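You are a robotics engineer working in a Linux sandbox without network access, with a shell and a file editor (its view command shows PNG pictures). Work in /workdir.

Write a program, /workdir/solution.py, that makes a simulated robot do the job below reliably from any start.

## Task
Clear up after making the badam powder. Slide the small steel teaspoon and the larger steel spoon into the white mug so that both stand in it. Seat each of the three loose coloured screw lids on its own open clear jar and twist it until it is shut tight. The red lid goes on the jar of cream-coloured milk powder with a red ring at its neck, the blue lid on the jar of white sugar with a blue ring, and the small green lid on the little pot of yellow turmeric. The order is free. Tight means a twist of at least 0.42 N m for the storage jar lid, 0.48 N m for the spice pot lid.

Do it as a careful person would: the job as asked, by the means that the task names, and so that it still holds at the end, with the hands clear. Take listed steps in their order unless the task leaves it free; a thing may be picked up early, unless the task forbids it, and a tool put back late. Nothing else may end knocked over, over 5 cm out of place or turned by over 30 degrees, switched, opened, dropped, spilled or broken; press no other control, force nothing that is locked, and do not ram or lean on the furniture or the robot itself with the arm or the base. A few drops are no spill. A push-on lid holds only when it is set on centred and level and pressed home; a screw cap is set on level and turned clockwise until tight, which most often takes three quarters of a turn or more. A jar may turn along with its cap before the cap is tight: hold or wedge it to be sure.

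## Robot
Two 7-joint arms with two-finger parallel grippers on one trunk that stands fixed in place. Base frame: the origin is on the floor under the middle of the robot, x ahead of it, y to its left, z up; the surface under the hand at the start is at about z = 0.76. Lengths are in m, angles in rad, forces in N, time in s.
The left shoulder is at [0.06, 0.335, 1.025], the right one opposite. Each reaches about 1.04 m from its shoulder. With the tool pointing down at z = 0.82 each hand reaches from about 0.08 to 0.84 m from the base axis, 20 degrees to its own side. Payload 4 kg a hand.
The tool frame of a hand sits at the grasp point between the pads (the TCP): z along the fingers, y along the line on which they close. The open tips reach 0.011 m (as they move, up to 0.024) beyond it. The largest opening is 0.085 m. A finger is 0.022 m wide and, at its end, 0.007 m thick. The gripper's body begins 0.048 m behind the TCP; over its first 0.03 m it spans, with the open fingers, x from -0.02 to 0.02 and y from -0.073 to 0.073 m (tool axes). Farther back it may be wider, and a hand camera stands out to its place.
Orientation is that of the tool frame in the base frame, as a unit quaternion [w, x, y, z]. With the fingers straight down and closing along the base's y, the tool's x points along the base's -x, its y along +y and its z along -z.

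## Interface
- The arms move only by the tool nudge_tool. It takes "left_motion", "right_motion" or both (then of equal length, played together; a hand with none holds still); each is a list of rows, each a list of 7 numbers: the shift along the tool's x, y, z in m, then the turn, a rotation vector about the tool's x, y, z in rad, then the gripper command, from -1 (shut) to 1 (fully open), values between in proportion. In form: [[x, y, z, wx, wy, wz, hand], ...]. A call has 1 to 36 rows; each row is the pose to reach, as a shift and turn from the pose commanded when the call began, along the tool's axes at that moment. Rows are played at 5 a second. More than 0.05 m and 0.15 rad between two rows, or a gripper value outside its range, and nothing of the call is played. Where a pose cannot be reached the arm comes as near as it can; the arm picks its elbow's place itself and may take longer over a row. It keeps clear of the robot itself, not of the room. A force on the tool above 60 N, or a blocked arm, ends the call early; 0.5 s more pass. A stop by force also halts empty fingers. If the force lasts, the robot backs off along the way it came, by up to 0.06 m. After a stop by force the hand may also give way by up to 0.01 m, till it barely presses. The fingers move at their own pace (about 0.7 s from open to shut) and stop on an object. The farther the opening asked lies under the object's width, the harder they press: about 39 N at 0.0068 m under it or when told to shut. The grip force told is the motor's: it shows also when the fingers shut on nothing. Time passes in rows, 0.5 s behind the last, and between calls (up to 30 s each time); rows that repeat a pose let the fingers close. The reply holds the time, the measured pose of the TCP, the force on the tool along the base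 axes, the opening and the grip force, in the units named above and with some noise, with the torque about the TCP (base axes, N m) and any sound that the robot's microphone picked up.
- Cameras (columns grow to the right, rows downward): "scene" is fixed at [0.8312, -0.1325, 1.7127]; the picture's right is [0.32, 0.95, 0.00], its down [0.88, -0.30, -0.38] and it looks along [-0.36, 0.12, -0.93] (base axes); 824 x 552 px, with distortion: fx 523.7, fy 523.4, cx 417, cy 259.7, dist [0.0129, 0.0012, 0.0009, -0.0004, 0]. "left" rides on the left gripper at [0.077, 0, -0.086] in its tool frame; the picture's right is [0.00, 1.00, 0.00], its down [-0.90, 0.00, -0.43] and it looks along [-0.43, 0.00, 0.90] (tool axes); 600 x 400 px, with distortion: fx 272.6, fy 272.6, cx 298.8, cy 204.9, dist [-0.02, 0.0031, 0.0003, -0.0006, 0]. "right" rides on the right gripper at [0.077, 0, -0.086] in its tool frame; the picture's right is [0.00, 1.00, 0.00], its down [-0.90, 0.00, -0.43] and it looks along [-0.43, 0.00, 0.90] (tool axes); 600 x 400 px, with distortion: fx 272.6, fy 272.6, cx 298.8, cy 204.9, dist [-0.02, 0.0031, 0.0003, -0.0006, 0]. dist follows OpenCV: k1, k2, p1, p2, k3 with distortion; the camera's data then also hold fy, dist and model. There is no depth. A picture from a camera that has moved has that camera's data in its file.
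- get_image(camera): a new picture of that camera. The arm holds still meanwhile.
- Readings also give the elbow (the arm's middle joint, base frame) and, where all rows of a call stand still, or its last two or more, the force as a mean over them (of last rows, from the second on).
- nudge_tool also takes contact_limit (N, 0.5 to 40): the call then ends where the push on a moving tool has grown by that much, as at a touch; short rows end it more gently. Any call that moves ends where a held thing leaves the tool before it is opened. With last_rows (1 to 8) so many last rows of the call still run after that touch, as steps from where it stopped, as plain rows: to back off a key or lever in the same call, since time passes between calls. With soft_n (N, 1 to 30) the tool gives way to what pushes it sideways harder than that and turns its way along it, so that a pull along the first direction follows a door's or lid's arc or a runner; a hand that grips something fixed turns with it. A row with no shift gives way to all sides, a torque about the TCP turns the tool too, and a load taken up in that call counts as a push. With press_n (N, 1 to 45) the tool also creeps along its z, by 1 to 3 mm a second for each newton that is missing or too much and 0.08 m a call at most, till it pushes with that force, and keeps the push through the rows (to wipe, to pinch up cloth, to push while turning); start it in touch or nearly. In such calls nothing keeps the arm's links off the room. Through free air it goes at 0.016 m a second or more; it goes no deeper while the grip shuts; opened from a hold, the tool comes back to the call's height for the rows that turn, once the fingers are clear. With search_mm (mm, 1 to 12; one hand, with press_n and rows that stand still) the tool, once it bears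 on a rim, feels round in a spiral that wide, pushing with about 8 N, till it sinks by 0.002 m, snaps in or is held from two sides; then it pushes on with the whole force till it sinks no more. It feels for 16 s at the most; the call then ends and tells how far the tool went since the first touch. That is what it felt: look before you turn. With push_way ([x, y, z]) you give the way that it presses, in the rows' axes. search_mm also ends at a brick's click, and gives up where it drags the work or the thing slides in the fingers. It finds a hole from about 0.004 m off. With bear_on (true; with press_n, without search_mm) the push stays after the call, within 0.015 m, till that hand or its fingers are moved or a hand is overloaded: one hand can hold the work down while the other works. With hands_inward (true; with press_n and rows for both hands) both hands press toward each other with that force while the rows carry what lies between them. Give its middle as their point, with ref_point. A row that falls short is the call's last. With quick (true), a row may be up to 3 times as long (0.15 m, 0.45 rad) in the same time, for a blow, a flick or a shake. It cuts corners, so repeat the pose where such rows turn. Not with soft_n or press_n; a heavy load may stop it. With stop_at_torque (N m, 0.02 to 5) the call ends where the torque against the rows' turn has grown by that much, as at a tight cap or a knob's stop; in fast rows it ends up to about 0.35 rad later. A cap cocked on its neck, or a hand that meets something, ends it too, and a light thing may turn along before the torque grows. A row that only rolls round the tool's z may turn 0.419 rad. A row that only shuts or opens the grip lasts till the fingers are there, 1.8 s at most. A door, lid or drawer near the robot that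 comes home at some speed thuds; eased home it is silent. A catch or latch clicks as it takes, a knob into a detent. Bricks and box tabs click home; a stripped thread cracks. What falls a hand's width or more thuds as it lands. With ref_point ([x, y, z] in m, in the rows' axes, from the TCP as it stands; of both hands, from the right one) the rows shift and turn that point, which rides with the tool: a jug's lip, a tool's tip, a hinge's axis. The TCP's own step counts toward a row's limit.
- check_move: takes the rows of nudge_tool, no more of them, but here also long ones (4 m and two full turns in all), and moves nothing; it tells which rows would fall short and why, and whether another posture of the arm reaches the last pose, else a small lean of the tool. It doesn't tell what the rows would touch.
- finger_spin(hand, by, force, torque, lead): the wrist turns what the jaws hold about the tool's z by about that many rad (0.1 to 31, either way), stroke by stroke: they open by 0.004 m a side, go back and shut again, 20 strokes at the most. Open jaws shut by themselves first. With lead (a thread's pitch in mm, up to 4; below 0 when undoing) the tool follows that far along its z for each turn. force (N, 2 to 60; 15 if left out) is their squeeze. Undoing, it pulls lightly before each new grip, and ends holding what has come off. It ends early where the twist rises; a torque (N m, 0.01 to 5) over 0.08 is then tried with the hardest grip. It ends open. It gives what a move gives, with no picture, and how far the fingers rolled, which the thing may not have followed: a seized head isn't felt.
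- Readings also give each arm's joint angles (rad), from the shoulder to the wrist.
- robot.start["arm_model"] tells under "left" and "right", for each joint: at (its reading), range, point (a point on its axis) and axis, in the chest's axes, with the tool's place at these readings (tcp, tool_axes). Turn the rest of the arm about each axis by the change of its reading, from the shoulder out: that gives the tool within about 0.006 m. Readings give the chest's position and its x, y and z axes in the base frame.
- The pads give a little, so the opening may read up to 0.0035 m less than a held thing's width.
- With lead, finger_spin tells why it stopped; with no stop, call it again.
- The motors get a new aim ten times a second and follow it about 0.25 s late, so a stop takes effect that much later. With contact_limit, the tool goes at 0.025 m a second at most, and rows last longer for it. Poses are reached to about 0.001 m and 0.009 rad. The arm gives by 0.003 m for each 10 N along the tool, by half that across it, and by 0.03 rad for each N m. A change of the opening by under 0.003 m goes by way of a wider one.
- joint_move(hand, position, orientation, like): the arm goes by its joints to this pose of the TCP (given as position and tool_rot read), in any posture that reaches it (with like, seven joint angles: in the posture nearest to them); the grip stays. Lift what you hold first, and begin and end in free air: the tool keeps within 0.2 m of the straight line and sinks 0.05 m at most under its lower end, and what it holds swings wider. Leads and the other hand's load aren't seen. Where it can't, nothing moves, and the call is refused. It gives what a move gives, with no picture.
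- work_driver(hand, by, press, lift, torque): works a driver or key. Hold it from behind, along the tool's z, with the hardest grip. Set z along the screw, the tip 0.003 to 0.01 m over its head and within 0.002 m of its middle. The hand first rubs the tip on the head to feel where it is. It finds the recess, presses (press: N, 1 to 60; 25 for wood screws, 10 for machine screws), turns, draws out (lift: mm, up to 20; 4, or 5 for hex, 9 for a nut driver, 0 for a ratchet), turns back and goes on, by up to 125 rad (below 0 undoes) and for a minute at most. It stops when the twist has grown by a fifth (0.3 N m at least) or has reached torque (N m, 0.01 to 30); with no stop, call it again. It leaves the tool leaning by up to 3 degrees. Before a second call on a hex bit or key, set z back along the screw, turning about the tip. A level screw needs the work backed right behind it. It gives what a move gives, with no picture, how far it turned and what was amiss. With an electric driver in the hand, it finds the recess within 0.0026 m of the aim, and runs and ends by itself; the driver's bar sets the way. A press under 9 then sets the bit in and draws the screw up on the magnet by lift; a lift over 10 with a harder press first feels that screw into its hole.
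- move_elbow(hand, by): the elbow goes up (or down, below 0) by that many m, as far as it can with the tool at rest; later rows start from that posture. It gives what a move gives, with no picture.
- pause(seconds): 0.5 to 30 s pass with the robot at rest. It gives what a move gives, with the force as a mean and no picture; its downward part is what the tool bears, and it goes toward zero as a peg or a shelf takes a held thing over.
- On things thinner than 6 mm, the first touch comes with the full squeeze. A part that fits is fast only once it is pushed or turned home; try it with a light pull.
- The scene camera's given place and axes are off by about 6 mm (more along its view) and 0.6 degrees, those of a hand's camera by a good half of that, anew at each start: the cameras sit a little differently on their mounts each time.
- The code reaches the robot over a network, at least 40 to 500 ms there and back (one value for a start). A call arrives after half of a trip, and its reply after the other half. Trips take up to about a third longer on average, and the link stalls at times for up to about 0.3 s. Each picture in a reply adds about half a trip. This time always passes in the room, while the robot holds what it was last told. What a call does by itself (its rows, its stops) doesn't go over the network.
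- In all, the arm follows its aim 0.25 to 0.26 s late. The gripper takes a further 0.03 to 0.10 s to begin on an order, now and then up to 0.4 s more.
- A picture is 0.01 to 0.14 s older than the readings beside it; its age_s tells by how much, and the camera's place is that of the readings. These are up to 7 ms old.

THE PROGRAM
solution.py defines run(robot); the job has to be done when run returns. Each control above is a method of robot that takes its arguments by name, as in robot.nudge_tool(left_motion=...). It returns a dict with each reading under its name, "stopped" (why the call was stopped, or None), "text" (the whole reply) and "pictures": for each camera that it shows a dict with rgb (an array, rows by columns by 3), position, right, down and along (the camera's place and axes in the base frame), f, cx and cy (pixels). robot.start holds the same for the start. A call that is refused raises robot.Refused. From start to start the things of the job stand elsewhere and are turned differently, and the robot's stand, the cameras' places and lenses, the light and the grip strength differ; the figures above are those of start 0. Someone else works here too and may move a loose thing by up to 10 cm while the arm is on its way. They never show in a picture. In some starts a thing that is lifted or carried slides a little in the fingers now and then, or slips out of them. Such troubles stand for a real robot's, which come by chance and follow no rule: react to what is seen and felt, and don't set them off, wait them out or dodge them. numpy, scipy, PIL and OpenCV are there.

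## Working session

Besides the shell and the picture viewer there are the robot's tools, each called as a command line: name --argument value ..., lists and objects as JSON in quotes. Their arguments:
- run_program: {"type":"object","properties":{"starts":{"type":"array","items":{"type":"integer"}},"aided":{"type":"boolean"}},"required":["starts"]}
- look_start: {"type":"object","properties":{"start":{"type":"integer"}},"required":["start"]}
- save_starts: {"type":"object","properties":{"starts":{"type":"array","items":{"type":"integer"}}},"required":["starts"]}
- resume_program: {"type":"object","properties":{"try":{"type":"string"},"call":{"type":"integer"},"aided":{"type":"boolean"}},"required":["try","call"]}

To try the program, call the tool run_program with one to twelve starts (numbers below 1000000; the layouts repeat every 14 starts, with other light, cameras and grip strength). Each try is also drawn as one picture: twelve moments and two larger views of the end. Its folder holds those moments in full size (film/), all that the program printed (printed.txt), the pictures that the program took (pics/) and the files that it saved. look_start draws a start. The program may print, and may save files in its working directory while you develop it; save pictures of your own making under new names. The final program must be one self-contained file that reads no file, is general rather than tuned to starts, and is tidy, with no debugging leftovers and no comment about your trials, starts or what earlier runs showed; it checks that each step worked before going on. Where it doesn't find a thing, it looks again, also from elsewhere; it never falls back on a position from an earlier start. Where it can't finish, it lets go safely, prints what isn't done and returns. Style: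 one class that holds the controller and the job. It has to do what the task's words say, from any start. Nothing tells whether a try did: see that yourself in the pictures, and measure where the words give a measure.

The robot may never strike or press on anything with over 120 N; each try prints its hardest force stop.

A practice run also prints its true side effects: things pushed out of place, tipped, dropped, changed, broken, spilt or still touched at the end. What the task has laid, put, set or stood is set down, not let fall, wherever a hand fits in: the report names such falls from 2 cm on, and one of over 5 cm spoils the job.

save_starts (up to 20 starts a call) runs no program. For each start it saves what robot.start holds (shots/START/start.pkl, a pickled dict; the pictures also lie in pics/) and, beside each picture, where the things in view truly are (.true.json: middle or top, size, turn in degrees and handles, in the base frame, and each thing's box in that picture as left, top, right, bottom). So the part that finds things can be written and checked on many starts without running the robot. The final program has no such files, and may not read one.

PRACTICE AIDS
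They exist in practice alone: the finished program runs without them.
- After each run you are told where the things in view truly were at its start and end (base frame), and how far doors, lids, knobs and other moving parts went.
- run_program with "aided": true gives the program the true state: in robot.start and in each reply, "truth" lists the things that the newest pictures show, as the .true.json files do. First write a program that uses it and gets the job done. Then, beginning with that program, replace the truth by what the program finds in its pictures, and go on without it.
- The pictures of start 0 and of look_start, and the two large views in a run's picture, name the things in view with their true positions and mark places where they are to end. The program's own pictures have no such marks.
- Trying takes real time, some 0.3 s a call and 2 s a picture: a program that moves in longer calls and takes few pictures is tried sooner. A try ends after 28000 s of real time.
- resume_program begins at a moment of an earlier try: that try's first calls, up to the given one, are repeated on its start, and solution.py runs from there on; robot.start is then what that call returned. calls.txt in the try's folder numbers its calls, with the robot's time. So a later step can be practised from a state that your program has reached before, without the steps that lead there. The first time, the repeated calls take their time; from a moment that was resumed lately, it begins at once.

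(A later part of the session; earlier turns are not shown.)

```bash
cd /workdir && cut -c1-260 runs/013_start0/dbg.txt | sed -n 1,150p
```

```text
[1] 6.1 joint l p=[0.3096 0.4525 1.0599] y=0.00 pi=0.25 F=[-0.2, 0.0, 0.2] T=[0.05, -0.01, -0.01] o=0.0851 g=0.0  dq=0.01
[2] 12.1 joint r p=[ 0.3096 -0.4528  1.06  ] y=0.00 pi=0.25 F=[-0.1, -0.1, -0.7] T=[0.04, 0.01, -0.01] o=0.0855 g=0.1  dq=0.01
[3] picture scene survey
[4] 19.8 joint l p=[0.5575 0.2706 0.9896] y=1.53 pi=0.00 F=[0.7, -0.2, 0.9] T=[0.02, -0.02, 0.05] o=0.0851 g=0.1  dq=0.04
[5] 21.0 nudge l p=[0.5576 0.2716 0.9909] y=1.53 pi=0.00 F=[-0.8, -0.2, -0.3] T=[-0.01, 0.0, 0.03] o=0.0851 g=0.0 
[6] picture left calibrate
[7] 22.9 nudge l p=[0.5306 0.3019 0.8503] y=1.53 pi=0.00 F=[-0.7, 0.1, -0.9] T=[-0.02, 0.0, 0.0] o=0.0851 g=0.1 
[8] picture left calibrate
[9] 26.4 nudge l p=[0.501  0.2721 0.8499] y=-0.02 pi=0.00 F=[-0.1, 0.7, -0.1] T=[-0.02, -0.03, 0.0] o=0.0851 g=0.0 
[10] picture left calibrate
[11] 29.9 nudge l p=[0.5304 0.301  0.8506] y=-1.58 pi=-0.00 F=[0.1, -0.8, 0.6] T=[0.0, 0.0, -0.01] o=0.0851 g=0.0 
[12] picture left calibrate
[13] 31.8 nudge l p=[0.5589 0.2718 0.9925] y=-1.57 pi=-0.00 F=[0.5, 0.3, 0.1] T=[0.05, -0.03, -0.01] o=0.0851 g=0.0 
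[14] picture left calibrate
[15] 34.9 joint l p=[0.3095 0.4525 1.0602] y=0.00 pi=0.25 F=[0.3, 0.2, 0.4] T=[-0.01, -0.03, 0.01] o=0.0851 g=0.0  dq=0.02
[16] 38.6 joint r p=[ 0.5378 -0.1309  0.9896] y=2.05 pi=0.00 F=[0.6, -0.3, -0.7] T=[0.03, 0.02, 0.01] o=0.0855 g=0.2  dq=0.02
[17] 39.8 nudge r p=[ 0.5389 -0.1319  0.9897] y=2.05 pi=0.00 F=[-0.1, 0.0, -0.6] T=[0.03, -0.02, -0.03] o=0.0855 g=0.1 
[18] picture right calibrate
[19] 41.6 nudge r p=[ 0.5002 -0.1204  0.85  ] y=2.05 pi=-0.00 F=[-0.3, -0.2, 0.0] T=[-0.05, -0.01, 0.02] o=0.0855 g=0.0 
[20] picture right calibrate
[21] 45.1 nudge r p=[ 0.4901 -0.1593  0.8498] y=0.51 pi=0.00 F=[-1.5, 1.3, 0.5] T=[-0.04, 0.0, -0.02] o=0.0855 g=0.1 
[22] picture right calibrate
[23] 48.6 nudge r p=[ 0.5    -0.1206  0.8504] y=-1.04 pi=0.00 F=[-0.1, 0.5, 0.5] T=[-0.03, -0.01, 0.03] o=0.0855 g=0.0 
[24] picture right calibrate
[25] 50.5 nudge r p=[ 0.5425 -0.128   0.9896] y=-1.04 pi=0.00 F=[0.4, -0.1, 0.8] T=[0.02, 0.01, 0.04] o=0.0855 g=0.0 
[26] picture right calibrate
[27] 56.6 joint r p=[ 0.3094 -0.4529  1.0598] y=-0.00 pi=0.25 F=[-0.2, 0.0, -0.3] T=[0.0, -0.01, -0.01] o=0.0855 g=0.0  dq=0.01
[28] picture scene survey
=== jar red
[29] 66.5 joint l p=[ 0.4998 -0.1197  0.99  ] y=0.85 pi=-0.00 F=[0.5, 0.0, -1.3] T=[-0.01, 0.0, -0.02] o=0.0851 g=0.1  dq=0.03 | red lid [0.5, -0.12, 0.767] y-90.0 t0 | red jar [0.67, 0.0, 0.821] y-90.0 t0
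[30] 67.9 nudge l p=[ 0.4996 -0.1198  0.9036] y=0.85 pi=0.01 F=[0.1, 0.5, 0.0] T=[-0.02, -0.01, -0.01] o=0.0851 g=0.1  | red lid [0.5, -0.12, 0.767] y-90.0 t0 | red jar [0.67, 0.0, 0.821] y-90.0 t0
[31] picture left red lid
[32] 69.4 nudge l p=[ 0.5011 -0.1199  0.8221] y=0.85 pi=0.01 F=[0.4, 0.6, -0.6] T=[0.03, 0.0, -0.02] o=0.0851 g=0.0  | red lid [0.5, -0.12, 0.767] y-90.0 t0 | red jar [0.67, 0.0, 0.821] y-90.0 t0
[33] picture left red lid
[34] 70.9 nudge l p=[ 0.4995 -0.1185  0.7977] y=0.85 pi=0.01 F=[-0.3, 0.7, 1.1] T=[0.0, 0.02, -0.02] o=0.0851 g=0.1  | red lid [0.5, -0.12, 0.767] y-90.0 t0 | red jar [0.67, 0.0, 0.821] y-90.0 t0
[35] 71.9 nudge l p=[ 0.4998 -0.1211  0.7954] y=0.85 pi=-0.00 F=[-0.3, -0.3, -0.6] T=[-0.03, 0.02, -0.04] o=0.0851 g=0.0  | red lid [0.5, -0.12, 0.767] y-90.0 t0 | red jar [0.67, 0.0, 0.821] y-90.0 t0
[36] 72.8 nudge l p=[ 0.5001 -0.12    0.7944] y=0.85 pi=-0.00 F=[-0.9, 0.6, 0.7] T=[0.0, 0.01, 0.04] o=0.0851 g=0.0  | red lid [0.5, -0.12, 0.767] y-90.0 t0 | red jar [0.67, 0.0, 0.821] y-90.0 t0
[37] 73.8 nudge l p=[ 0.5009 -0.1201  0.7958] y=0.85 pi=0.01 F=[0.3, -0.4, 0.1] T=[-0.02, -0.02, 0.01] o=0.0851 g=0.1  | red lid [0.5, -0.12, 0.767] y-90.0 t0 | red jar [0.67, 0.0, 0.821] y-90.0 t0
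[38] 75.3 nudge l p=[ 0.5021 -0.1206  0.7738] y=0.85 pi=0.01 F=[-0.3, -0.5, 0.0] T=[0.01, -0.03, 0.02] o=0.0851 g=0.0 {'contact_limit': 4} | red lid [0.5, -0.12, 0.767] y-90.0 t0 | red jar [0.67, 0.0, 0.821] y-90.0 t0
[39] 76.8 nudge l p=[ 0.5021 -0.1208  0.7744] y=0.85 pi=0.01 F=[-0.3, -0.8, 1.1] T=[0.01, 0.0, 0.02] o=0.0813 g=38.8  | red lid [0.502, -0.121, 0.768] y-90.0 t0 in[-0.  0.  6.] | red jar [0.67, 0.0, 0.821] y-90.0 t0
[40] 78.9 nudge l p=[ 0.5    -0.1218  0.9218] y=0.85 pi=0.01 F=[-0.1, 0.0, -0.4] T=[0.01, 0.03, 0.0] o=0.0813 g=38.2  | red lid [0.499, -0.123, 0.915] y-90.0 t0 in[-2.  0.  7.] | red jar [0.67, 0.0, 0.821] y-90.0 t0
[41] 79.7 nudge l p=[ 0.4999 -0.1218  0.9219] y=0.85 pi=0.01 F=[0.1, -0.6, 0.1] T=[-0.03, -0.02, 0.02] o=0.0813 g=38.7  | red lid [0.499, -0.123, 0.915] y-90.0 t0 in[-2.  0.  7.] | red jar [0.67, 0.0, 0.821] y-90.0 t0
[42] 81.7 nudge l p=[ 0.6131 -0.0648  0.9213] y=0.85 pi=0.01 F=[0.1, -0.8, -0.2] T=[-0.02, 0.0, 0.01] o=0.0813 g=38.7  | red lid [0.613, -0.065, 0.914] y-90.0 t0 in[-0.  0.  7.] | red jar [0.67, 0.0, 0.821] y-90.0 t0
[43] picture left red jar
[44] 83.3 nudge l p=[ 0.6713 -0.0001  0.9152] y=0.85 pi=0.00 F=[1.0, -1.4, 0.2] T=[0.03, 0.04, 0.01] o=0.0813 g=38.5  | red lid [0.671, -0.001, 0.908] y-90.0 t0 in[-1.  0.  7.] | red jar [0.67, 0.0, 0.821] y-90.0 t0
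[45] 84.5 nudge l p=[ 0.6707 -0.0006  0.9018] y=0.85 pi=0.01 F=[0.1, -0.1, -0.3] T=[-0.02, -0.01, -0.03] o=0.0813 g=38.1  | red lid [0.67, -0.001, 0.895] y-90.0 t0 in[-1. -0.  7.] | red jar [0.67, 0.0, 0.821] y-90.0 t0
[46] 85.5 nudge l p=[0.6702 0.0004 0.8983] y=0.85 pi=0.00 F=[0.2, -0.6, -0.4] T=[0.02, -0.02, -0.03] o=0.0813 g=38.8  | red lid [0.67, 0.0, 0.892] y-90.0 t0 in[-0.  0.  6.] | red jar [0.67, 0.0, 0.821] y-90.0 t0
[47] 86.5 nudge l p=[ 0.67   -0.      0.9018] y=0.85 pi=0.00 F=[0.3, -0.6, -0.1] T=[0.01, -0.02, 0.0] o=0.0813 g=39.0  | red lid [0.669, -0.001, 0.895] y-90.0 t0 in[-1. -0.  7.] | red jar [0.67, 0.0, 0.821] y-90.0 t0
[48] 87.5 nudge l p=[0.6688 0.0004 0.8996] y=0.84 pi=0.00 F=[0.3, -0.8, -0.2] T=[0.01, 0.0, 0.03] o=0.0813 g=38.6  | red lid [0.669, 0.0, 0.893] y-90.0 t0 in[-0.  0.  7.] | red jar [0.67, 0.0, 0.821] y-90.0 t0
[49] 88.5 nudge l p=[0.6694 0.0003 0.8971] y=0.84 pi=0.00 F=[-0.4, -0.8, 1.0] T=[-0.02, -0.02, -0.01] o=0.0813 g=38.8 {'contact_limit': 3} | red lid [0.669, 0.0, 0.89] y-90.0 t0 in[-0. -0.  7.] | red jar [0.67, 0.0, 0.822] y-90.0 t0 STOP  as was asked; the com
[50] 89.7 nudge l p=[ 0.6707 -0.0003  0.896 ] y=0.84 pi=0.01 F=[0.2, 1.2, 4.5] T=[0.04, -0.18, 0.02] o=0.0813 g=38.6 {'press_n': 6} | red lid [0.67, -0.001, 0.889] y-90.0 t2 in[-1. -0.  7.] | red jar [0.671, 0.0, 0.822] y-90.0 t1
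[51] 90.5 nudge l p=[0.6694 0.0012 0.8971] y=0.84 pi=-0.00 F=[0.5, 0.0, -0.2] T=[-0.02, 0.03, 0.0] o=0.0813 g=38.8  | red lid [0.669, 0.0, 0.89] y-90.0 t2 in[-1.  1.  7.] | red jar [0.67, 0.0, 0.822] y-90.0 t0
[52] 91.7 nudge l p=[0.6697 0.0012 0.896 ] y=0.84 pi=-0.01 F=[0.3, -1.2, -0.4] T=[-0.04, -0.03, 0.0] o=0.0813 g=38.7  | red lid [0.669, 0.0, 0.889] y-90.0 t1 in[-1.  0.  7.] | red jar [0.67, 0.0, 0.822] y-90.0 t0
[53] 92.7 nudge l p=[ 0.6707 -0.0003  0.901 ] y=0.85 pi=0.00 F=[-0.1, -0.1, -0.2] T=[-0.02, 0.0, -0.01] o=0.0813 g=38.8  | red lid [0.67, -0.001, 0.894] y-89.0 t2 in[-1. -0.  7.] | red jar [0.67, 0.0, 0.821] y-90.0 t0
[54] 93.7 nudge l p=[ 0.6708 -0.0003  0.9   ] y=0.85 pi=0.00 F=[0.3, -0.4, -0.4] T=[0.02, 0.01, -0.02] o=0.0813 g=38.9  | red lid [0.67, -0.001, 0.893] y-89.0 t2 in[-1. -0.  7.] | red jar [0.67, 0.0, 0.821] y-90.0 t0
[55] 94.6 nudge l p=[0.672  0.0006 0.9007] y=0.84 pi=-0.01 F=[0.2, -0.9, -0.1] T=[-0.04, -0.01, 0.03] o=0.0813 g=39.1  | red lid [0.671, 0.0, 0.894] y-90.0 t1 in[-1. -0.  7.] | red jar [0.67, 0.0, 0.821] y-90.0 t0
[56] 95.7 nudge l p=[0.6715 0.0004 0.8977] y=0.84 pi=-0.01 F=[0.0, -0.3, 0.7] T=[-0.02, 0.03, -0.03] o=0.0813 g=39.0 {'contact_limit': 3} | red lid [0.671, 0.0, 0.891] y-90.0 t1 in[-1. -0.  7.] | red jar [0.67, 0.0, 0.821] y-90.0 t0 STOP  as was asked; the com
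[57] 97.0 nudge l p=[0.6713 0.0003 0.8973] y=0.84 pi=-0.01 F=[-0.3, -0.1, 5.6] T=[0.01, 0.24, 0.0] o=0.0813 g=38.4 {'press_n': 6} | red lid [0.671, 0.0, 0.891] y-90.0 t0 in[-0. -0.  6.] | red jar [0.67, 0.0, 0.822] y-90.0 t0
[58] 97.7 nudge l p=[0.6719 0.0008 0.8975] y=0.84 pi=-0.01 F=[-0.4, -1.9, 1.4] T=[-0.04, 0.06, 0.02] o=0.0813 g=38.6  | red lid [0.671, 0.0, 0.891] y-90.0 t1 in[-1. -0.  7.] | red jar [0.67, 0.001, 0.822] y-90.0 t0
[59] 98.9 nudge l p=[0.6707 0.0012 0.8976] y=0.84 pi=0.01 F=[0.5, 0.8, 2.7] T=[0.02, 0.1, 0.04] o=0.0813 g=38.4  | red lid [0.67, 0.0, 0.891] y-90.0 t1 in[-1.  0.  7.] | red jar [0.67, 0.001, 0.822] y-90.0 t0
[60] 99.9 nudge l p=[ 0.67   -0.0008  0.8984] y=0.84 pi=0.00 F=[-0.1, 0.1, 0.1] T=[0.02, -0.04, 0.04] o=0.0813 g=38.5  | red lid [0.669, -0.001, 0.892] y-90.0 t1 in[-1. -1.  6.] | red jar [0.67, 0.001, 0.821] y-90.0 t0
[61] 100.9 nudge l p=[0.6699 0.0016 0.9008] y=0.85 pi=-0.00 F=[1.0, -0.1, 0.1] T=[0.0, 0.0, -0.02] o=0.0813 g=38.0  | red lid [0.669, 0.001, 0.894] y-89.0 t1 in[-1. -0.  7.] | red jar [0.67, 0.001, 0.821] y-90.0 t0
[62] 101.8 nudge l p=[0.6697 0.0005 0.9003] y=0.84 pi=0.00 F=[1.1, 0.1, -0.7] T=[0.02, -0.01, 0.01] o=0.0813 g=39.0  | red lid [0.669, 0.0, 0.894] y-90.0 t1 in[-1. -0.  6.] | red jar [0.67, 0.001, 0.821] y-90.0 t0
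[63] 103.0 nudge l p=[0.6703 0.0003 0.896 ] y=0.84 pi=0.00 F=[0.2, -0.6, 0.4] T=[0.0, 0.01, 0.0] o=0.0813 g=38.7 {'contact_limit': 3} | red lid [0.67, 0.0, 0.889] y-90.0 t2 in[-0. -0.  7.] | red jar [0.67, 0.001, 0.821] y-90.0 t0 STOP  as was asked; the comman
[64] 104.2 nudge l p=[0.6691 0.0001 0.8896] y=0.84 pi=0.00 F=[-0.3, -0.7, -1.9] T=[0.02, 0.01, 0.01] o=0.0813 g=38.5 {'press_n': 6} | red lid [0.669, -0.001, 0.883] y-90.0 t1 in[-1.  1.  7.] | red jar [0.669, 0.001, 0.822] y-90.0 t1
[65] 108.4 joint r p=[ 0.5374 -0.0719  0.99  ] y=0.51 pi=0.70 F=[0.1, 0.1, 0.2] T=[-0.05, -0.06, -0.01] o=0.0855 g=0.0  dq=0.01 | red lid [0.669, -0.001, 0.883] y-90.0 t1 | red jar [0.67, 0.001, 0.823] y-90.0 t1
[66] 110.8 nudge r p=[ 0.6041 -0.0385  0.8474] y=0.50 pi=1.25 F=[-0.2, 0.0, -0.2] T=[0.02, 0.03, 0.01] o=0.0855 g=0.0  | red lid [0.669, -0.001, 0.883] y-90.0 t1 | red jar [0.67, 0.001, 0.823] y-90.0 t1
[67] 112.1 nudge r p=[ 0.6301 -0.0219  0.8358] y=0.50 pi=1.47 F=[-1.2, 0.2, -0.2] T=[0.0, 0.03, 0.04] o=0.0855 g=0.1  | red lid [0.669, 0.0, 0.883] y-90.0 t1 | red jar [0.67, 0.001, 0.823] y-90.0 t1
[68] 113.1 nudge r p=[ 0.6302 -0.0219  0.8343] y=0.50 pi=1.47 F=[0.0, 0.2, -0.9] T=[0.0, -0.04, -0.03] o=0.0855 g=0.2  | red lid [0.669, -0.001, 0.883] y-90.0 t1 | red jar [0.67, 0.001, 0.823] y-90.0 t1
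[69] 114.1 nudge r p=[ 0.6294 -0.0216  0.8355] y=0.50 pi=1.47 F=[0.3, 0.2, 0.5] T=[0.01, 0.02, -0.01] o=0.0855 g=0.0  | red lid [0.669, -0.001, 0.883] y-90.0 t1 | red jar [0.67, 0.001, 0.823] y-90.0 t1
[70] 115.1 nudge r p=[ 0.6292 -0.0213  0.8343] y=0.50 pi=1.47 F=[0.4, 0.1, 0.2] T=[0.04, 0.05, -0.01] o=0.0855 g=0.1  | red lid [0.669, -0.001, 0.883] y-90.0 t1 | red jar [0.67, 0.001, 0.823] y-90.0 t1
[71] 116.8 nudge r p=[ 0.6542 -0.0073  0.8347] y=0.50 pi=1.47 F=[-0.7, -1.4, 0.7] T=[0.0, -0.04, -0.01] o=0.0853 g=0.6 {'contact_limit': 4} | red lid [0.67, 0.0, 0.883] y-90.0 t2 | red jar [0.671, 0.002, 0.822] y-89.0 t2
[72] 117.8 nudge r p=[ 0.6541 -0.0075  0.8348] y=0.50 pi=1.47 F=[-1.2, -2.4, 0.5] T=[0.04, 0.0, -0.02] o=0.0853 g=35.0  | red lid [0.67, 0.0, 0.883] y-90.0 t2 | red jar [0.671, 0.002, 0.822] y-90.0 t2
[73] 124.5 nudge l p=[0.6707 0.0003 0.8875] y=-1.85 pi=0.00 F=[-0.4, 4.1, 4.1] T=[0.13, 0.21, 0.07] o=0.0813 g=38.9 {'stop_at_torque': 0.2, 'press_n': 5} | red lid [0.671, 0.001, 0.881] y116.0 t1 | red jar [0.671, 0.002, 0.822] y-90.0 t1
[74] 126.7 nudge l p=[0.67   0.0003 0.883 ] y=-1.85 pi=0.00 F=[-0.1, 0.5, 0.3] T=[-0.01, 0.02, 0.0] o=0.0853 g=0.1  | red lid [0.671, 0.002, 0.881] y116.0 t1 | red jar [0.671, 0.002, 0.822] y-90.0 t1
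[75] 132.4 nudge l p=[ 0.6704 -0.0002  0.9011] y=0.84 pi=0.00 F=[-0.4, 0.2, -0.1] T=[-0.02, 0.02, -0.02] o=0.0853 g=0.1  | red lid [0.671, 0.002, 0.881] y116.0 t1 | red jar [0.671, 0.002, 0.822] y-90.0 t1
[76] 133.6 nudge l p=[ 0.6705 -0.      0.901 ] y=0.84 pi=0.00 F=[0.5, -0.3, -0.2] T=[-0.03, 0.02, -0.01] o=0.0853 g=0.1  | red lid [0.671, 0.002, 0.881] y116.0 t1 | red jar [0.671, 0.002, 0.822] y-90.0 t1
[77] 134.6 nudge l p=[ 0.6714 -0.0005  0.906 ] y=0.85 pi=0.00 F=[0.1, 0.4, -0.2] T=[-0.02, -0.02, 0.0] o=0.0853 g=0.0  | red lid [0.671, 0.002, 0.881] y116.0 t1 | red jar [0.671, 0.002, 0.822] y-90.0 t1
[78] 135.6 nudge l p=[0.6708 0.0011 0.9041] y=0.85 pi=-0.00 F=[-0.4, -0.3, -0.2] T=[0.03, -0.02, 0.0] o=0.0853 g=0.2  | red lid [0.671, 0.002, 0.881] y116.0 t1 | red jar [0.671, 0.002, 0.822] y-90.0 t1
[79] 136.6 nudge l p=[0.6704 0.0002 0.9065] y=0.85 pi=0.00 F=[0.0, -0.3, -0.1] T=[0.0, -0.03, 0.03] o=0.0853 g=0.1  | red lid [0.671, 0.002, 0.881] y116.0 t1 | red jar [0.671, 0.002, 0.822] y-90.0 t1
[80] 138.1 nudge l p=[0.6703 0.0003 0.889 ] y=0.85 pi=0.00 F=[-0.3, 0.8, -1.0] T=[-0.01, 0.0, 0.01] o=0.0853 g=0.1 {'contact_limit': 4} | red lid [0.671, 0.002, 0.881] y116.0 t1 | red jar [0.671, 0.002, 0.822] y-90.0 t1
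[81] 139.6 nudge l p=[0.6701 0.0006 0.8894] y=0.85 pi=0.00 F=[0.0, 1.3, -0.1] T=[0.01, 0.01, 0.03] o=0.0809 g=38.2  | red lid [0.671, 0.002, 0.881] y116.0 t1 | red jar [0.671, 0.002, 0.822] y-90.0 t1
[82] 143.7 nudge l p=[0.6705 0.0027 0.8883] y=-0.80 pi=-0.00 F=[-0.7, 2.2, 1.5] T=[-0.02, 0.0, -0.28] o=0.0809 g=37.8 {'stop_at_torque': 0.2, 'press_n': 5} | red lid [0.671, 0.002, 0.88] y22.0 t1 | red jar [0.672, 0.002, 0.822] y-91.0 t1 STOP eft hand): the to
[83] 145.3 nudge l p=[0.6707 0.0019 0.8881] y=-0.89 pi=0.00 F=[2.4, 1.2, 0.7] T=[-0.02, -0.02, 0.34] o=0.0809 g=38.4  | red lid [0.671, 0.001, 0.88] y16.0 t1 | red jar [0.672, 0.002, 0.822] y-92.0 t1
[84] 147.4 nudge l p=[0.6712 0.0027 0.8883] y=-0.99 pi=0.00 F=[3.4, 0.4, -0.3] T=[0.02, -0.04, 0.51] o=0.0809 g=38.7  | red lid [0.672, 0.002, 0.88] y11.0 t1 | red jar [0.672, 0.003, 0.822] y-94.0 t1
[85] 148.6 nudge l p=[0.6716 0.0029 0.8882] y=-1.01 pi=-0.00 F=[2.8, -0.2, 0.3] T=[0.06, -0.1, 0.52] o=0.0809 g=38.3  | red lid [0.672, 0.002, 0.88] y9.0 t1 | red jar [0.673, 0.003, 0.822] y-94.0 t1
[86] 149.8 nudge l p=[0.6716 0.0027 0.8882] y=-1.03 pi=0.00 F=[3.8, 1.0, -0.4] T=[0.0, -0.06, 0.5] o=0.0809 g=38.3  | red lid [0.672, 0.002, 0.88] y8.0 t1 | red jar [0.673, 0.002, 0.822] y-94.0 t1
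[87] 150.9 nudge l p=[0.6718 0.0026 0.8883] y=-1.06 pi=-0.00 F=[4.5, 1.3, 0.8] T=[0.0, -0.11, 0.58] o=0.0809 g=38.5  | red lid [0.673, 0.001, 0.88] y7.0 t1 | red jar [0.673, 0.002, 0.822] y-94.0 t1
turned 4.628606386382483
[88] 152.8 nudge l p=[0.6719 0.0027 0.8881] y=-1.05 pi=-0.00 F=[-0.7, -0.6, -0.2] T=[-0.01, 0.03, -0.01] o=0.085 g=0.1  | red lid [0.674, 0.003, 0.88] y8.0 t1 | red jar [0.674, 0.003, 0.822] y-93.0 t1
[89] 154.1 nudge r p=[ 0.655  -0.0073  0.8347] y=0.49 pi=1.46 F=[-0.3, 0.1, -0.3] T=[0.01, 0.04, 0.01] o=0.0852 g=0.1  | red lid [0.674, 0.003, 0.879] y8.0 t0 | red jar [0.674, 0.003, 0.822] y-93.0 t0
[90] 155.1 nudge r p=[ 0.6185 -0.0264  0.8392] y=0.49 pi=1.46 F=[0.8, -0.4, -0.8] T=[0.02, -0.01, -0.01] o=0.0852 g=0.1  | red lid [0.674, 0.003, 0.879] y8.0 t0 | red jar [0.674, 0.003, 0.821] y-93.0 t0
[91] 156.5 nudge r p=[ 0.619  -0.0276  0.9911] y=0.49 pi=1.46 F=[-0.3, -0.7, 0.9] T=[-0.02, 0.04, 0.0] o=0.0852 g=0.1  | red lid [0.674, 0.003, 0.879] y8.0 t0 | red jar [0.674, 0.003, 0.821] y-93.0 t0
[92] 157.5 nudge l p=[0.6712 0.0017 0.9126] y=-1.07 pi=0.00 F=[0.2, -0.1, -0.2] T=[0.01, -0.04, -0.02] o=0.085 g=0.1  | red lid [0.675, 0.003, 0.879] y7.0 t0 | red jar [0.675, 0.003, 0.821] y-94.0 t0
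[93] 158.9 nudge l p=[0.6359 0.0205 0.9902] y=-1.07 pi=0.00 F=[1.3, -1.6, -0.6] T=[-0.01, -0.05, 0.1] o=0.085 g=0.1  | red lid [0.675, 0.003, 0.879] y7.0 t0 | red jar [0.675, 0.003, 0.821] y-94.0 t0
[94] picture left after
[95] 162.4 joint r p=[ 0.6312 -0.1032  0.9984] y=0.53 pi=1.14 F=[-0.7, 0.3, 1.4] T=[-0.09, 0.06, -0.11] o=0.0852 g=0.0  dq=1.80 | red lid [0.675, 0.003, 0.879] y7.0 t0 | red jar [0.675, 0.003, 0.821] y-94.0 t0 STOP ): the arm was blocked (hand on the other arm
PRINT While clearing the hands: the right arm stopped on its way: stopped (left hand): the arm was blocked (hand on the other arm); the commanded pose is now the measured one.
[96] 166.8 joint l p=[0.3407 0.41   1.2271] y=-0.13 pi=0.58 F=[-1.0, 1.0, 0.5] T=[0.0, -0.01, 0.0] o=0.085 g=0.2  dq=0.02 | red lid [0.675, 0.003, 0.879] y7.0 t0 | red jar [0.675, 0.003, 0.821] y-94.0 t0
[97] 168.3 joint l p=[0.3091 0.4523 1.0594] y=0.00 pi=0.25 F=[0.1, -0.5, -0.6] T=[0.0, -0.03, -0.03] o=0.085 g=0.0  dq=0.00 | red lid [0.675, 0.003, 0.879] y7.0 t0 | red jar [0.675, 0.003, 0.821] y-94.0 t0
[98] picture scene survey
=== jar blue
[99] 175.4 joint r p=[ 0.3096 -0.4528  1.0606] y=-0.00 pi=0.25 F=[0.4, -0.7, -0.1] T=[0.05, 0.02, 0.02] o=0.0852 g=0.0  dq=0.01 | blue lid [0.53, 0.3, 0.767] y-90.0 t0 | blue jar [0.68, 0.2, 0.821] y-90.0 t0
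[100] 181.6 joint l p=[0.5299 0.3    0.9897] y=1.14 pi=0.00 F=[-0.1, -0.2, -0.6] T=[0.0, -0.02, -0.03] o=0.085 g=0.0  dq=0.03 | blue lid [0.53, 0.3, 0.767] y-90.0 t0 | blue jar [0.68, 0.2, 0.821] y-90.0 t0
[101] 183.0 nudge l p=[0.5303 0.3    0.9038] y=1.13 pi=-0.00 F=[0.4, 0.2, 0.6] T=[0.0, -0.02, 0.0] o=0.085 g=0.0  | blue lid [0.53, 0.3, 0.767] y-90.0 t0 | blue jar [0.68, 0.2, 0.821] y-90.0 t0
[102] picture left blue lid
[103] 184.5 nudge l p=[0.5303 0.2977 0.818 ] y=1.13 pi=-0.00 F=[0.1, -0.1, -0.1] T=[0.02, -0.03, 0.04] o=0.085 g=0.0  | blue lid [0.53, 0.3, 0.767] y-90.0 t0 | blue jar [0.68, 0.2, 0.821] y-90.0 t0
[104] picture left blue lid
[105] 186.0 nudge l p=[0.5294 0.2985 0.7966] y=1.13 pi=-0.00 F=[0.8, -0.7, 0.4] T=[-0.01, -0.03, 0.02] o=0.085 g=0.1  | blue lid [0.53, 0.3, 0.767] y-90.0 t0 | blue jar [0.68, 0.2, 0.821] y-90.0 t0
[106] 186.9 nudge l p=[0.5295 0.2993 0.7947] y=1.13 pi=-0.00 F=[-0.4, 0.5, 0.0] T=[-0.02, -0.02, -0.01] o=0.085 g=0.1  | blue lid [0.53, 0.3, 0.767] y-90.0 t0 | blue jar [0.68, 0.2, 0.821] y-90.0 t0
[107] 187.9 nudge l p=[0.5298 0.3002 0.7959] y=1.13 pi=0.00 F=[0.0, -0.4, 0.5] T=[0.02, 0.0, -0.04] o=0.085 g=0.2  | blue lid [0.53, 0.3, 0.767] y-90.0 t0 | blue jar [0.68, 0.2, 0.821] y-90.0 t0
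[108] 188.9 nudge l p=[0.5309 0.3    0.7958] y=1.13 pi=0.00 F=[-0.7, 0.3, 0.3] T=[0.0, -0.01, -0.02] o=0.085 g=0.1  | blue lid [0.53, 0.3, 0.767] y-90.0 t0 | blue jar [0.68, 0.2, 0.821] y-90.0 t0
[109] 190.3 nudge l p=[0.5306 0.2993 0.7741] y=1.13 pi=0.00 F=[0.8, 0.0, 0.3] T=[0.02, 0.02, 0.0] o=0.085 g=0.0 {'contact_limit': 4} | blue lid [0.53, 0.3, 0.767] y-90.0 t0 | blue jar [0.68, 0.2, 0.821] y-90.0 t0
[110] 191.9 nudge l p=[0.5305 0.2997 0.7742] y=1.13 pi=0.00 F=[-0.3, -0.4, 0.1] T=[-0.02, 0.02, 0.0] o=0.0798 g=38.4  | blue lid [0.53, 0.3, 0.768] y-90.0 t0 in[ 0. -1.  6.] | blue jar [0.68, 0.2, 0.821] y-90.0 t0
[111] 193.9 nudge l p=[0.5313 0.3008 0.9209] y=1.13 pi=0.00 F=[-0.2, 0.0, 0.5] T=[-0.03, 0.0, -0.03] o=0.0798 g=38.6  | blue lid [0.531, 0.301, 0.914] y-90.0 t0 in[ 0. -0.  7.] | blue jar [0.68, 0.2, 0.821] y-90.0 t0
[112] 194.7 nudge l p=[0.5313 0.3008 0.9206] y=1.13 pi=0.00 F=[-0.3, 0.0, 0.1] T=[-0.02, -0.04, 0.0] o=0.0798 g=38.5  | blue lid [0.531, 0.301, 0.914] y-90.0 t0 in[ 0. -0.  7.] | blue jar [0.68, 0.2, 0.821] y-90.0 t0
[113] 197.3 nudge l p=[0.644  0.1217 0.9211] y=1.13 pi=0.00 F=[0.2, -0.7, -0.4] T=[-0.01, 0.01, 0.02] o=0.0798 g=38.1  | blue lid [0.644, 0.122, 0.914] y-90.0 t0 in[ 0. -0.  7.] | blue jar [0.68, 0.2, 0.821] y-90.0 t0
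[114] picture left blue jar
[115] 199.1 nudge l p=[0.6824 0.202  0.9132] y=1.14 pi=0.00 F=[-0.7, 0.9, 0.2] T=[-0.02, 0.04, -0.03] o=0.0798 g=38.4  | blue lid [0.682, 0.202, 0.906] y-90.0 t0 in[-0. -0.  7.] | blue jar [0.68, 0.2, 0.821] y-90.0 t0
[116] 200.3 nudge l p=[0.683  0.2011 0.9003] y=1.13 pi=0.00 F=[0.1, -0.1, -0.2] T=[0.02, -0.02, 0.01] o=0.0798 g=38.2  | blue lid [0.683, 0.201, 0.893] y-90.0 t0 in[-0.  0.  7.] | blue jar [0.68, 0.2, 0.821] y-90.0 t0
[117] 201.3 nudge l p=[0.6801 0.2011 0.9004] y=1.13 pi=0.00 F=[-0.7, 0.0, -0.9] T=[0.01, 0.0, -0.02] o=0.0798 g=38.1  | blue lid [0.68, 0.201, 0.894] y-90.0 t0 in[-0. -0.  6.] | blue jar [0.68, 0.2, 0.821] y-90.0 t0
[118] 202.3 nudge l p=[0.6792 0.199  0.9   ] y=1.13 pi=0.00 F=[0.4, 0.5, -0.7] T=[-0.02, -0.01, 0.02] o=0.0798 g=38.7  | blue lid [0.679, 0.199, 0.893] y-90.0 t0 in[-0. -0.  7.] | blue jar [0.68, 0.2, 0.821] y-90.0 t0
[119] 203.2 nudge l p=[0.6796 0.2002 0.9004] y=1.13 pi=0.00 F=[-0.4, -0.2, 0.2] T=[0.01, 0.01, 0.01] o=0.0798 g=38.2  | blue lid [0.68, 0.2, 0.894] y-90.0 t0 in[-0.  0.  6.] | blue jar [0.68, 0.2, 0.821] y-90.0 t0
[120] 204.7 nudge l p=[0.68   0.2    0.8888] y=1.13 pi=0.00 F=[-0.8, -0.1, 0.5] T=[0.0, -0.01, 0.0] o=0.0798 g=38.8 {'contact_limit': 3} | blue lid [0.68, 0.2, 0.882] y-90.0 t0 in[-0.  0.  7.] | blue jar [0.68, 0.2, 0.822] y-90.0 t0 STOP  as was asked; the com
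[121] 205.8 nudge l p=[0.6801 0.1999 0.8887] y=1.13 pi=0.00 F=[-1.8, 1.5, 6.8] T=[0.04, 0.06, 0.0] o=0.0798 g=38.2 {'press_n': 6} | blue lid [0.68, 0.2, 0.882] y-90.0 t0 in[ 0. -0.  7.] | blue jar [0.68, 0.2, 0.821] y-90.0 t0
[122] 211.0 joint r p=[0.5744 0.0942 0.9908] y=0.79 pi=0.95 F=[-0.6, 0.0, 0.8] T=[-0.09, 0.02, -0.08] o=0.0852 g=0.1  dq=0.07 | blue lid [0.68, 0.2, 0.882] y-90.0 t0 | blue jar [0.68, 0.2, 0.821] y-90.0 t0
[123] 213.1 nudge r p=[0.625  0.1459 0.8438] y=0.79 pi=1.37 F=[0.0, 0.2, -0.3] T=[0.01, 0.01, -0.01] o=0.0852 g=0.1  | blue lid [0.68, 0.2, 0.882] y-90.0 t0 | blue jar [0.68, 0.2, 0.821] y-90.0 t0
[124] 214.5 nudge r p=[0.6473 0.1665 0.8331] y=0.79 pi=1.47 F=[0.1, -0.8, 0.1] T=[0.0, -0.01, -0.01] o=0.0852 g=0.0  | blue lid [0.68, 0.2, 0.882] y-90.0 t0 | blue jar [0.68, 0.2, 0.821] y-90.0 t0
[125] 215.5 nudge r p=[0.6493 0.1684 0.8349] y=0.79 pi=1.47 F=[0.4, 0.3, -0.5] T=[-0.01, 0.0, -0.04] o=0.0852 g=0.0  | blue lid [0.681, 0.2, 0.882] y-90.0 t0 | blue jar [0.68, 0.2, 0.821] y-90.0 t0
[126] 216.5 nudge r p=[0.6483 0.1672 0.8355] y=0.78 pi=1.47 F=[0.0, 0.1, 0.1] T=[0.01, -0.01, -0.05] o=0.0852 g=0.0  | blue lid [0.681, 0.2, 0.882] y-90.0 t0 | blue jar [0.681, 0.2, 0.821] y-90.0 t0
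[127] 217.5 nudge r p=[0.6485 0.168  0.8341] y=0.80 pi=1.46 F=[0.4, 0.3, 0.9] T=[0.02, -0.02, -0.04] o=0.0852 g=0.0  | blue lid [0.681, 0.2, 0.882] y-90.0 t0 | blue jar [0.681, 0.2, 0.821] y-90.0 t0
[128] 219.5 nudge r p=[0.6651 0.1853 0.8334] y=0.80 pi=1.46 F=[1.5, 0.5, -0.5] T=[0.0, 0.02, 0.0] o=0.0852 g=0.0 {'contact_limit': 4} | blue lid [0.682, 0.202, 0.882] y-90.0 t0 | blue jar [0.682, 0.202, 0.822] y-89.0 t0 STOP  as was asked; the commanded pose n
[129] 221.0 nudge r p=[0.6613 0.1825 0.8332] y=0.80 pi=1.47 F=[-7.5, -6.2, 1.0] T=[0.05, -0.09, 0.01] o=0.0737 g=35.1  | blue lid [0.687, 0.209, 0.883] y-89.0 t1 | blue jar [0.688, 0.21, 0.822] y-89.0 t1
[130] 227.0 nudge l p=[0.6877 0.2088 0.8875] y=-1.55 pi=-0.01 F=[7.0, 7.7, 4.6] T=[0.21, -0.18, 0.06] o=0.0798 g=38.8 {'stop_at_torque': 0.2, 'press_n': 5} | blue lid [0.688, 0.209, 0.881] y116.0 t1 | blue jar [0.689, 0.21, 0.822] y-90.0 t1
[131] 228.7 nudge l p=[0.6856 0.1987 0.8856] y=-1.57 pi=0.00 F=[0.7, -1.5, 0.0] T=[0.06, -0.06, -0.02] o=0.0854 g=0.1  | blue lid [0.707, 0.244, 0.88] y52.0 t1 | blue jar [0.707, 0.243, 0.822] y-62.0 t1 STOP w 1 (right hand): the held thing left the tool; the 
PRINT Setback: the left hand stopped short: stopped in row 1 (right hand): the held thing left the tool; the commanded pose is now the measured one.
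[132] 230.4 nudge r p=[0.6577 0.1892 0.8337] y=0.82 pi=1.47 F=[-0.5, 0.1, 0.1] T=[0.03, -0.04, -0.01] o=0.0855 g=0.0  | blue lid [0.707, 0.245, 0.88] y53.0 t1 | blue jar [0.707, 0.244, 0.822] y-61.0 t1
[133] 231.8 nudge r p=[0.6168 0.1461 0.8397] y=0.81 pi=1.47 F=[-0.2, -0.4, 0.4] T=[0.01, 0.03, -0.01] o=0.0855 g=0.0  | blue lid [0.707, 0.244, 0.88] y54.0 t1 | blue jar [0.707, 0.244, 0.822] y-61.0 t1
[134] 233.2 nudge r p=[0.5894 0.1189 0.9879] y=0.81 pi=1.47 F=[0.8, -0.7, 0.2] T=[-0.02, 0.02, -0.01] o=0.0855 g=0.0  | blue lid [0.707, 0.244, 0.88] y54.0 t0 | blue jar [0.707, 0.244, 0.822] y-61.0 t0
[135] 240.5 joint r p=[ 0.3099 -0.4536  1.0602] y=0.01 pi=0.25 F=[0.3, -0.3, 1.0] T=[-0.01, 0.01, -0.01] o=0.0855 g=0.1  dq=0.02 | blue lid [0.707, 0.245, 0.879] y54.0 t0 | blue jar [0.707, 0.245, 0.822] y-61.0 t0
[136] 241.9 nudge l p=[0.6871 0.2012 0.9464] y=-1.57 pi=0.00 F=[-0.2, -0.5, 0.0] T=[0.01, -0.02, -0.01] o=0.0854 g=0.0  | blue lid [0.707, 0.245, 0.879] y54.0 t0 | blue jar [0.707, 0.245, 0.821] y-60.0 t0
[137] 242.9 nudge l p=[0.6853 0.201  0.9894] y=-1.57 pi=0.00 F=[0.4, 0.7, -0.5] T=[-0.01, 0.02, 0.02] o=0.0854 g=0.1  | blue lid [0.707, 0.245, 0.879] y54.0 t0 | blue jar [0.707, 0.245, 0.821] y-60.0 t0
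[138] 247.2 joint l p=[0.3092 0.4529 1.0601] y=-0.00 pi=0.25 F=[-0.1, 0.5, 0.8] T=[0.02, 0.02, 0.0] o=0.0854 g=0.1  dq=0.00 | blue lid [0.707, 0.245, 0.879] y54.0 t0 | blue jar [0.707, 0.245, 0.821] y-60.0 t0
[139] picture scene survey
=== spoon teaspoon
[140] 257.9 joint l p=[0.5808 0.0356 1.0095] y=2.06 pi=-0.20 F=[-0.1, 0.2, 0.3] T=[0.0, -0.02, 0.05] o=0.0854 g=0.0  dq=0.05 | teaspoon [0.587, -0.018, 0.767] y-85.0 t0 | mug [0.878, 0.071, 0.767] y170.0 t0
[141] 259.1 nudge l p=[0.5813 0.0354 0.9522] y=2.06 pi=-0.20 F=[0.3, -0.1, -0.1] T=[-0.03, 0.01, 0.02] o=0.0854 g=0.1  | teaspoon [0.587, -0.018, 0.767] y-85.0 t0 | mug [0.878, 0.071, 0.767] y170.0 t0
[142] picture left teaspoon
[143] 260.3 nudge l p=[0.5807 0.0367 0.8923] y=2.06 pi=-0.20 F=[-0.3, 1.0, -0.7] T=[0.0, 0.06, 0.01] o=0.0854 g=0.1  | teaspoon [0.587, -0.018, 0.767] y-85.0 t0 | mug [0.878, 0.071, 0.767] y170.0 t0
[144] picture left teaspoon
```

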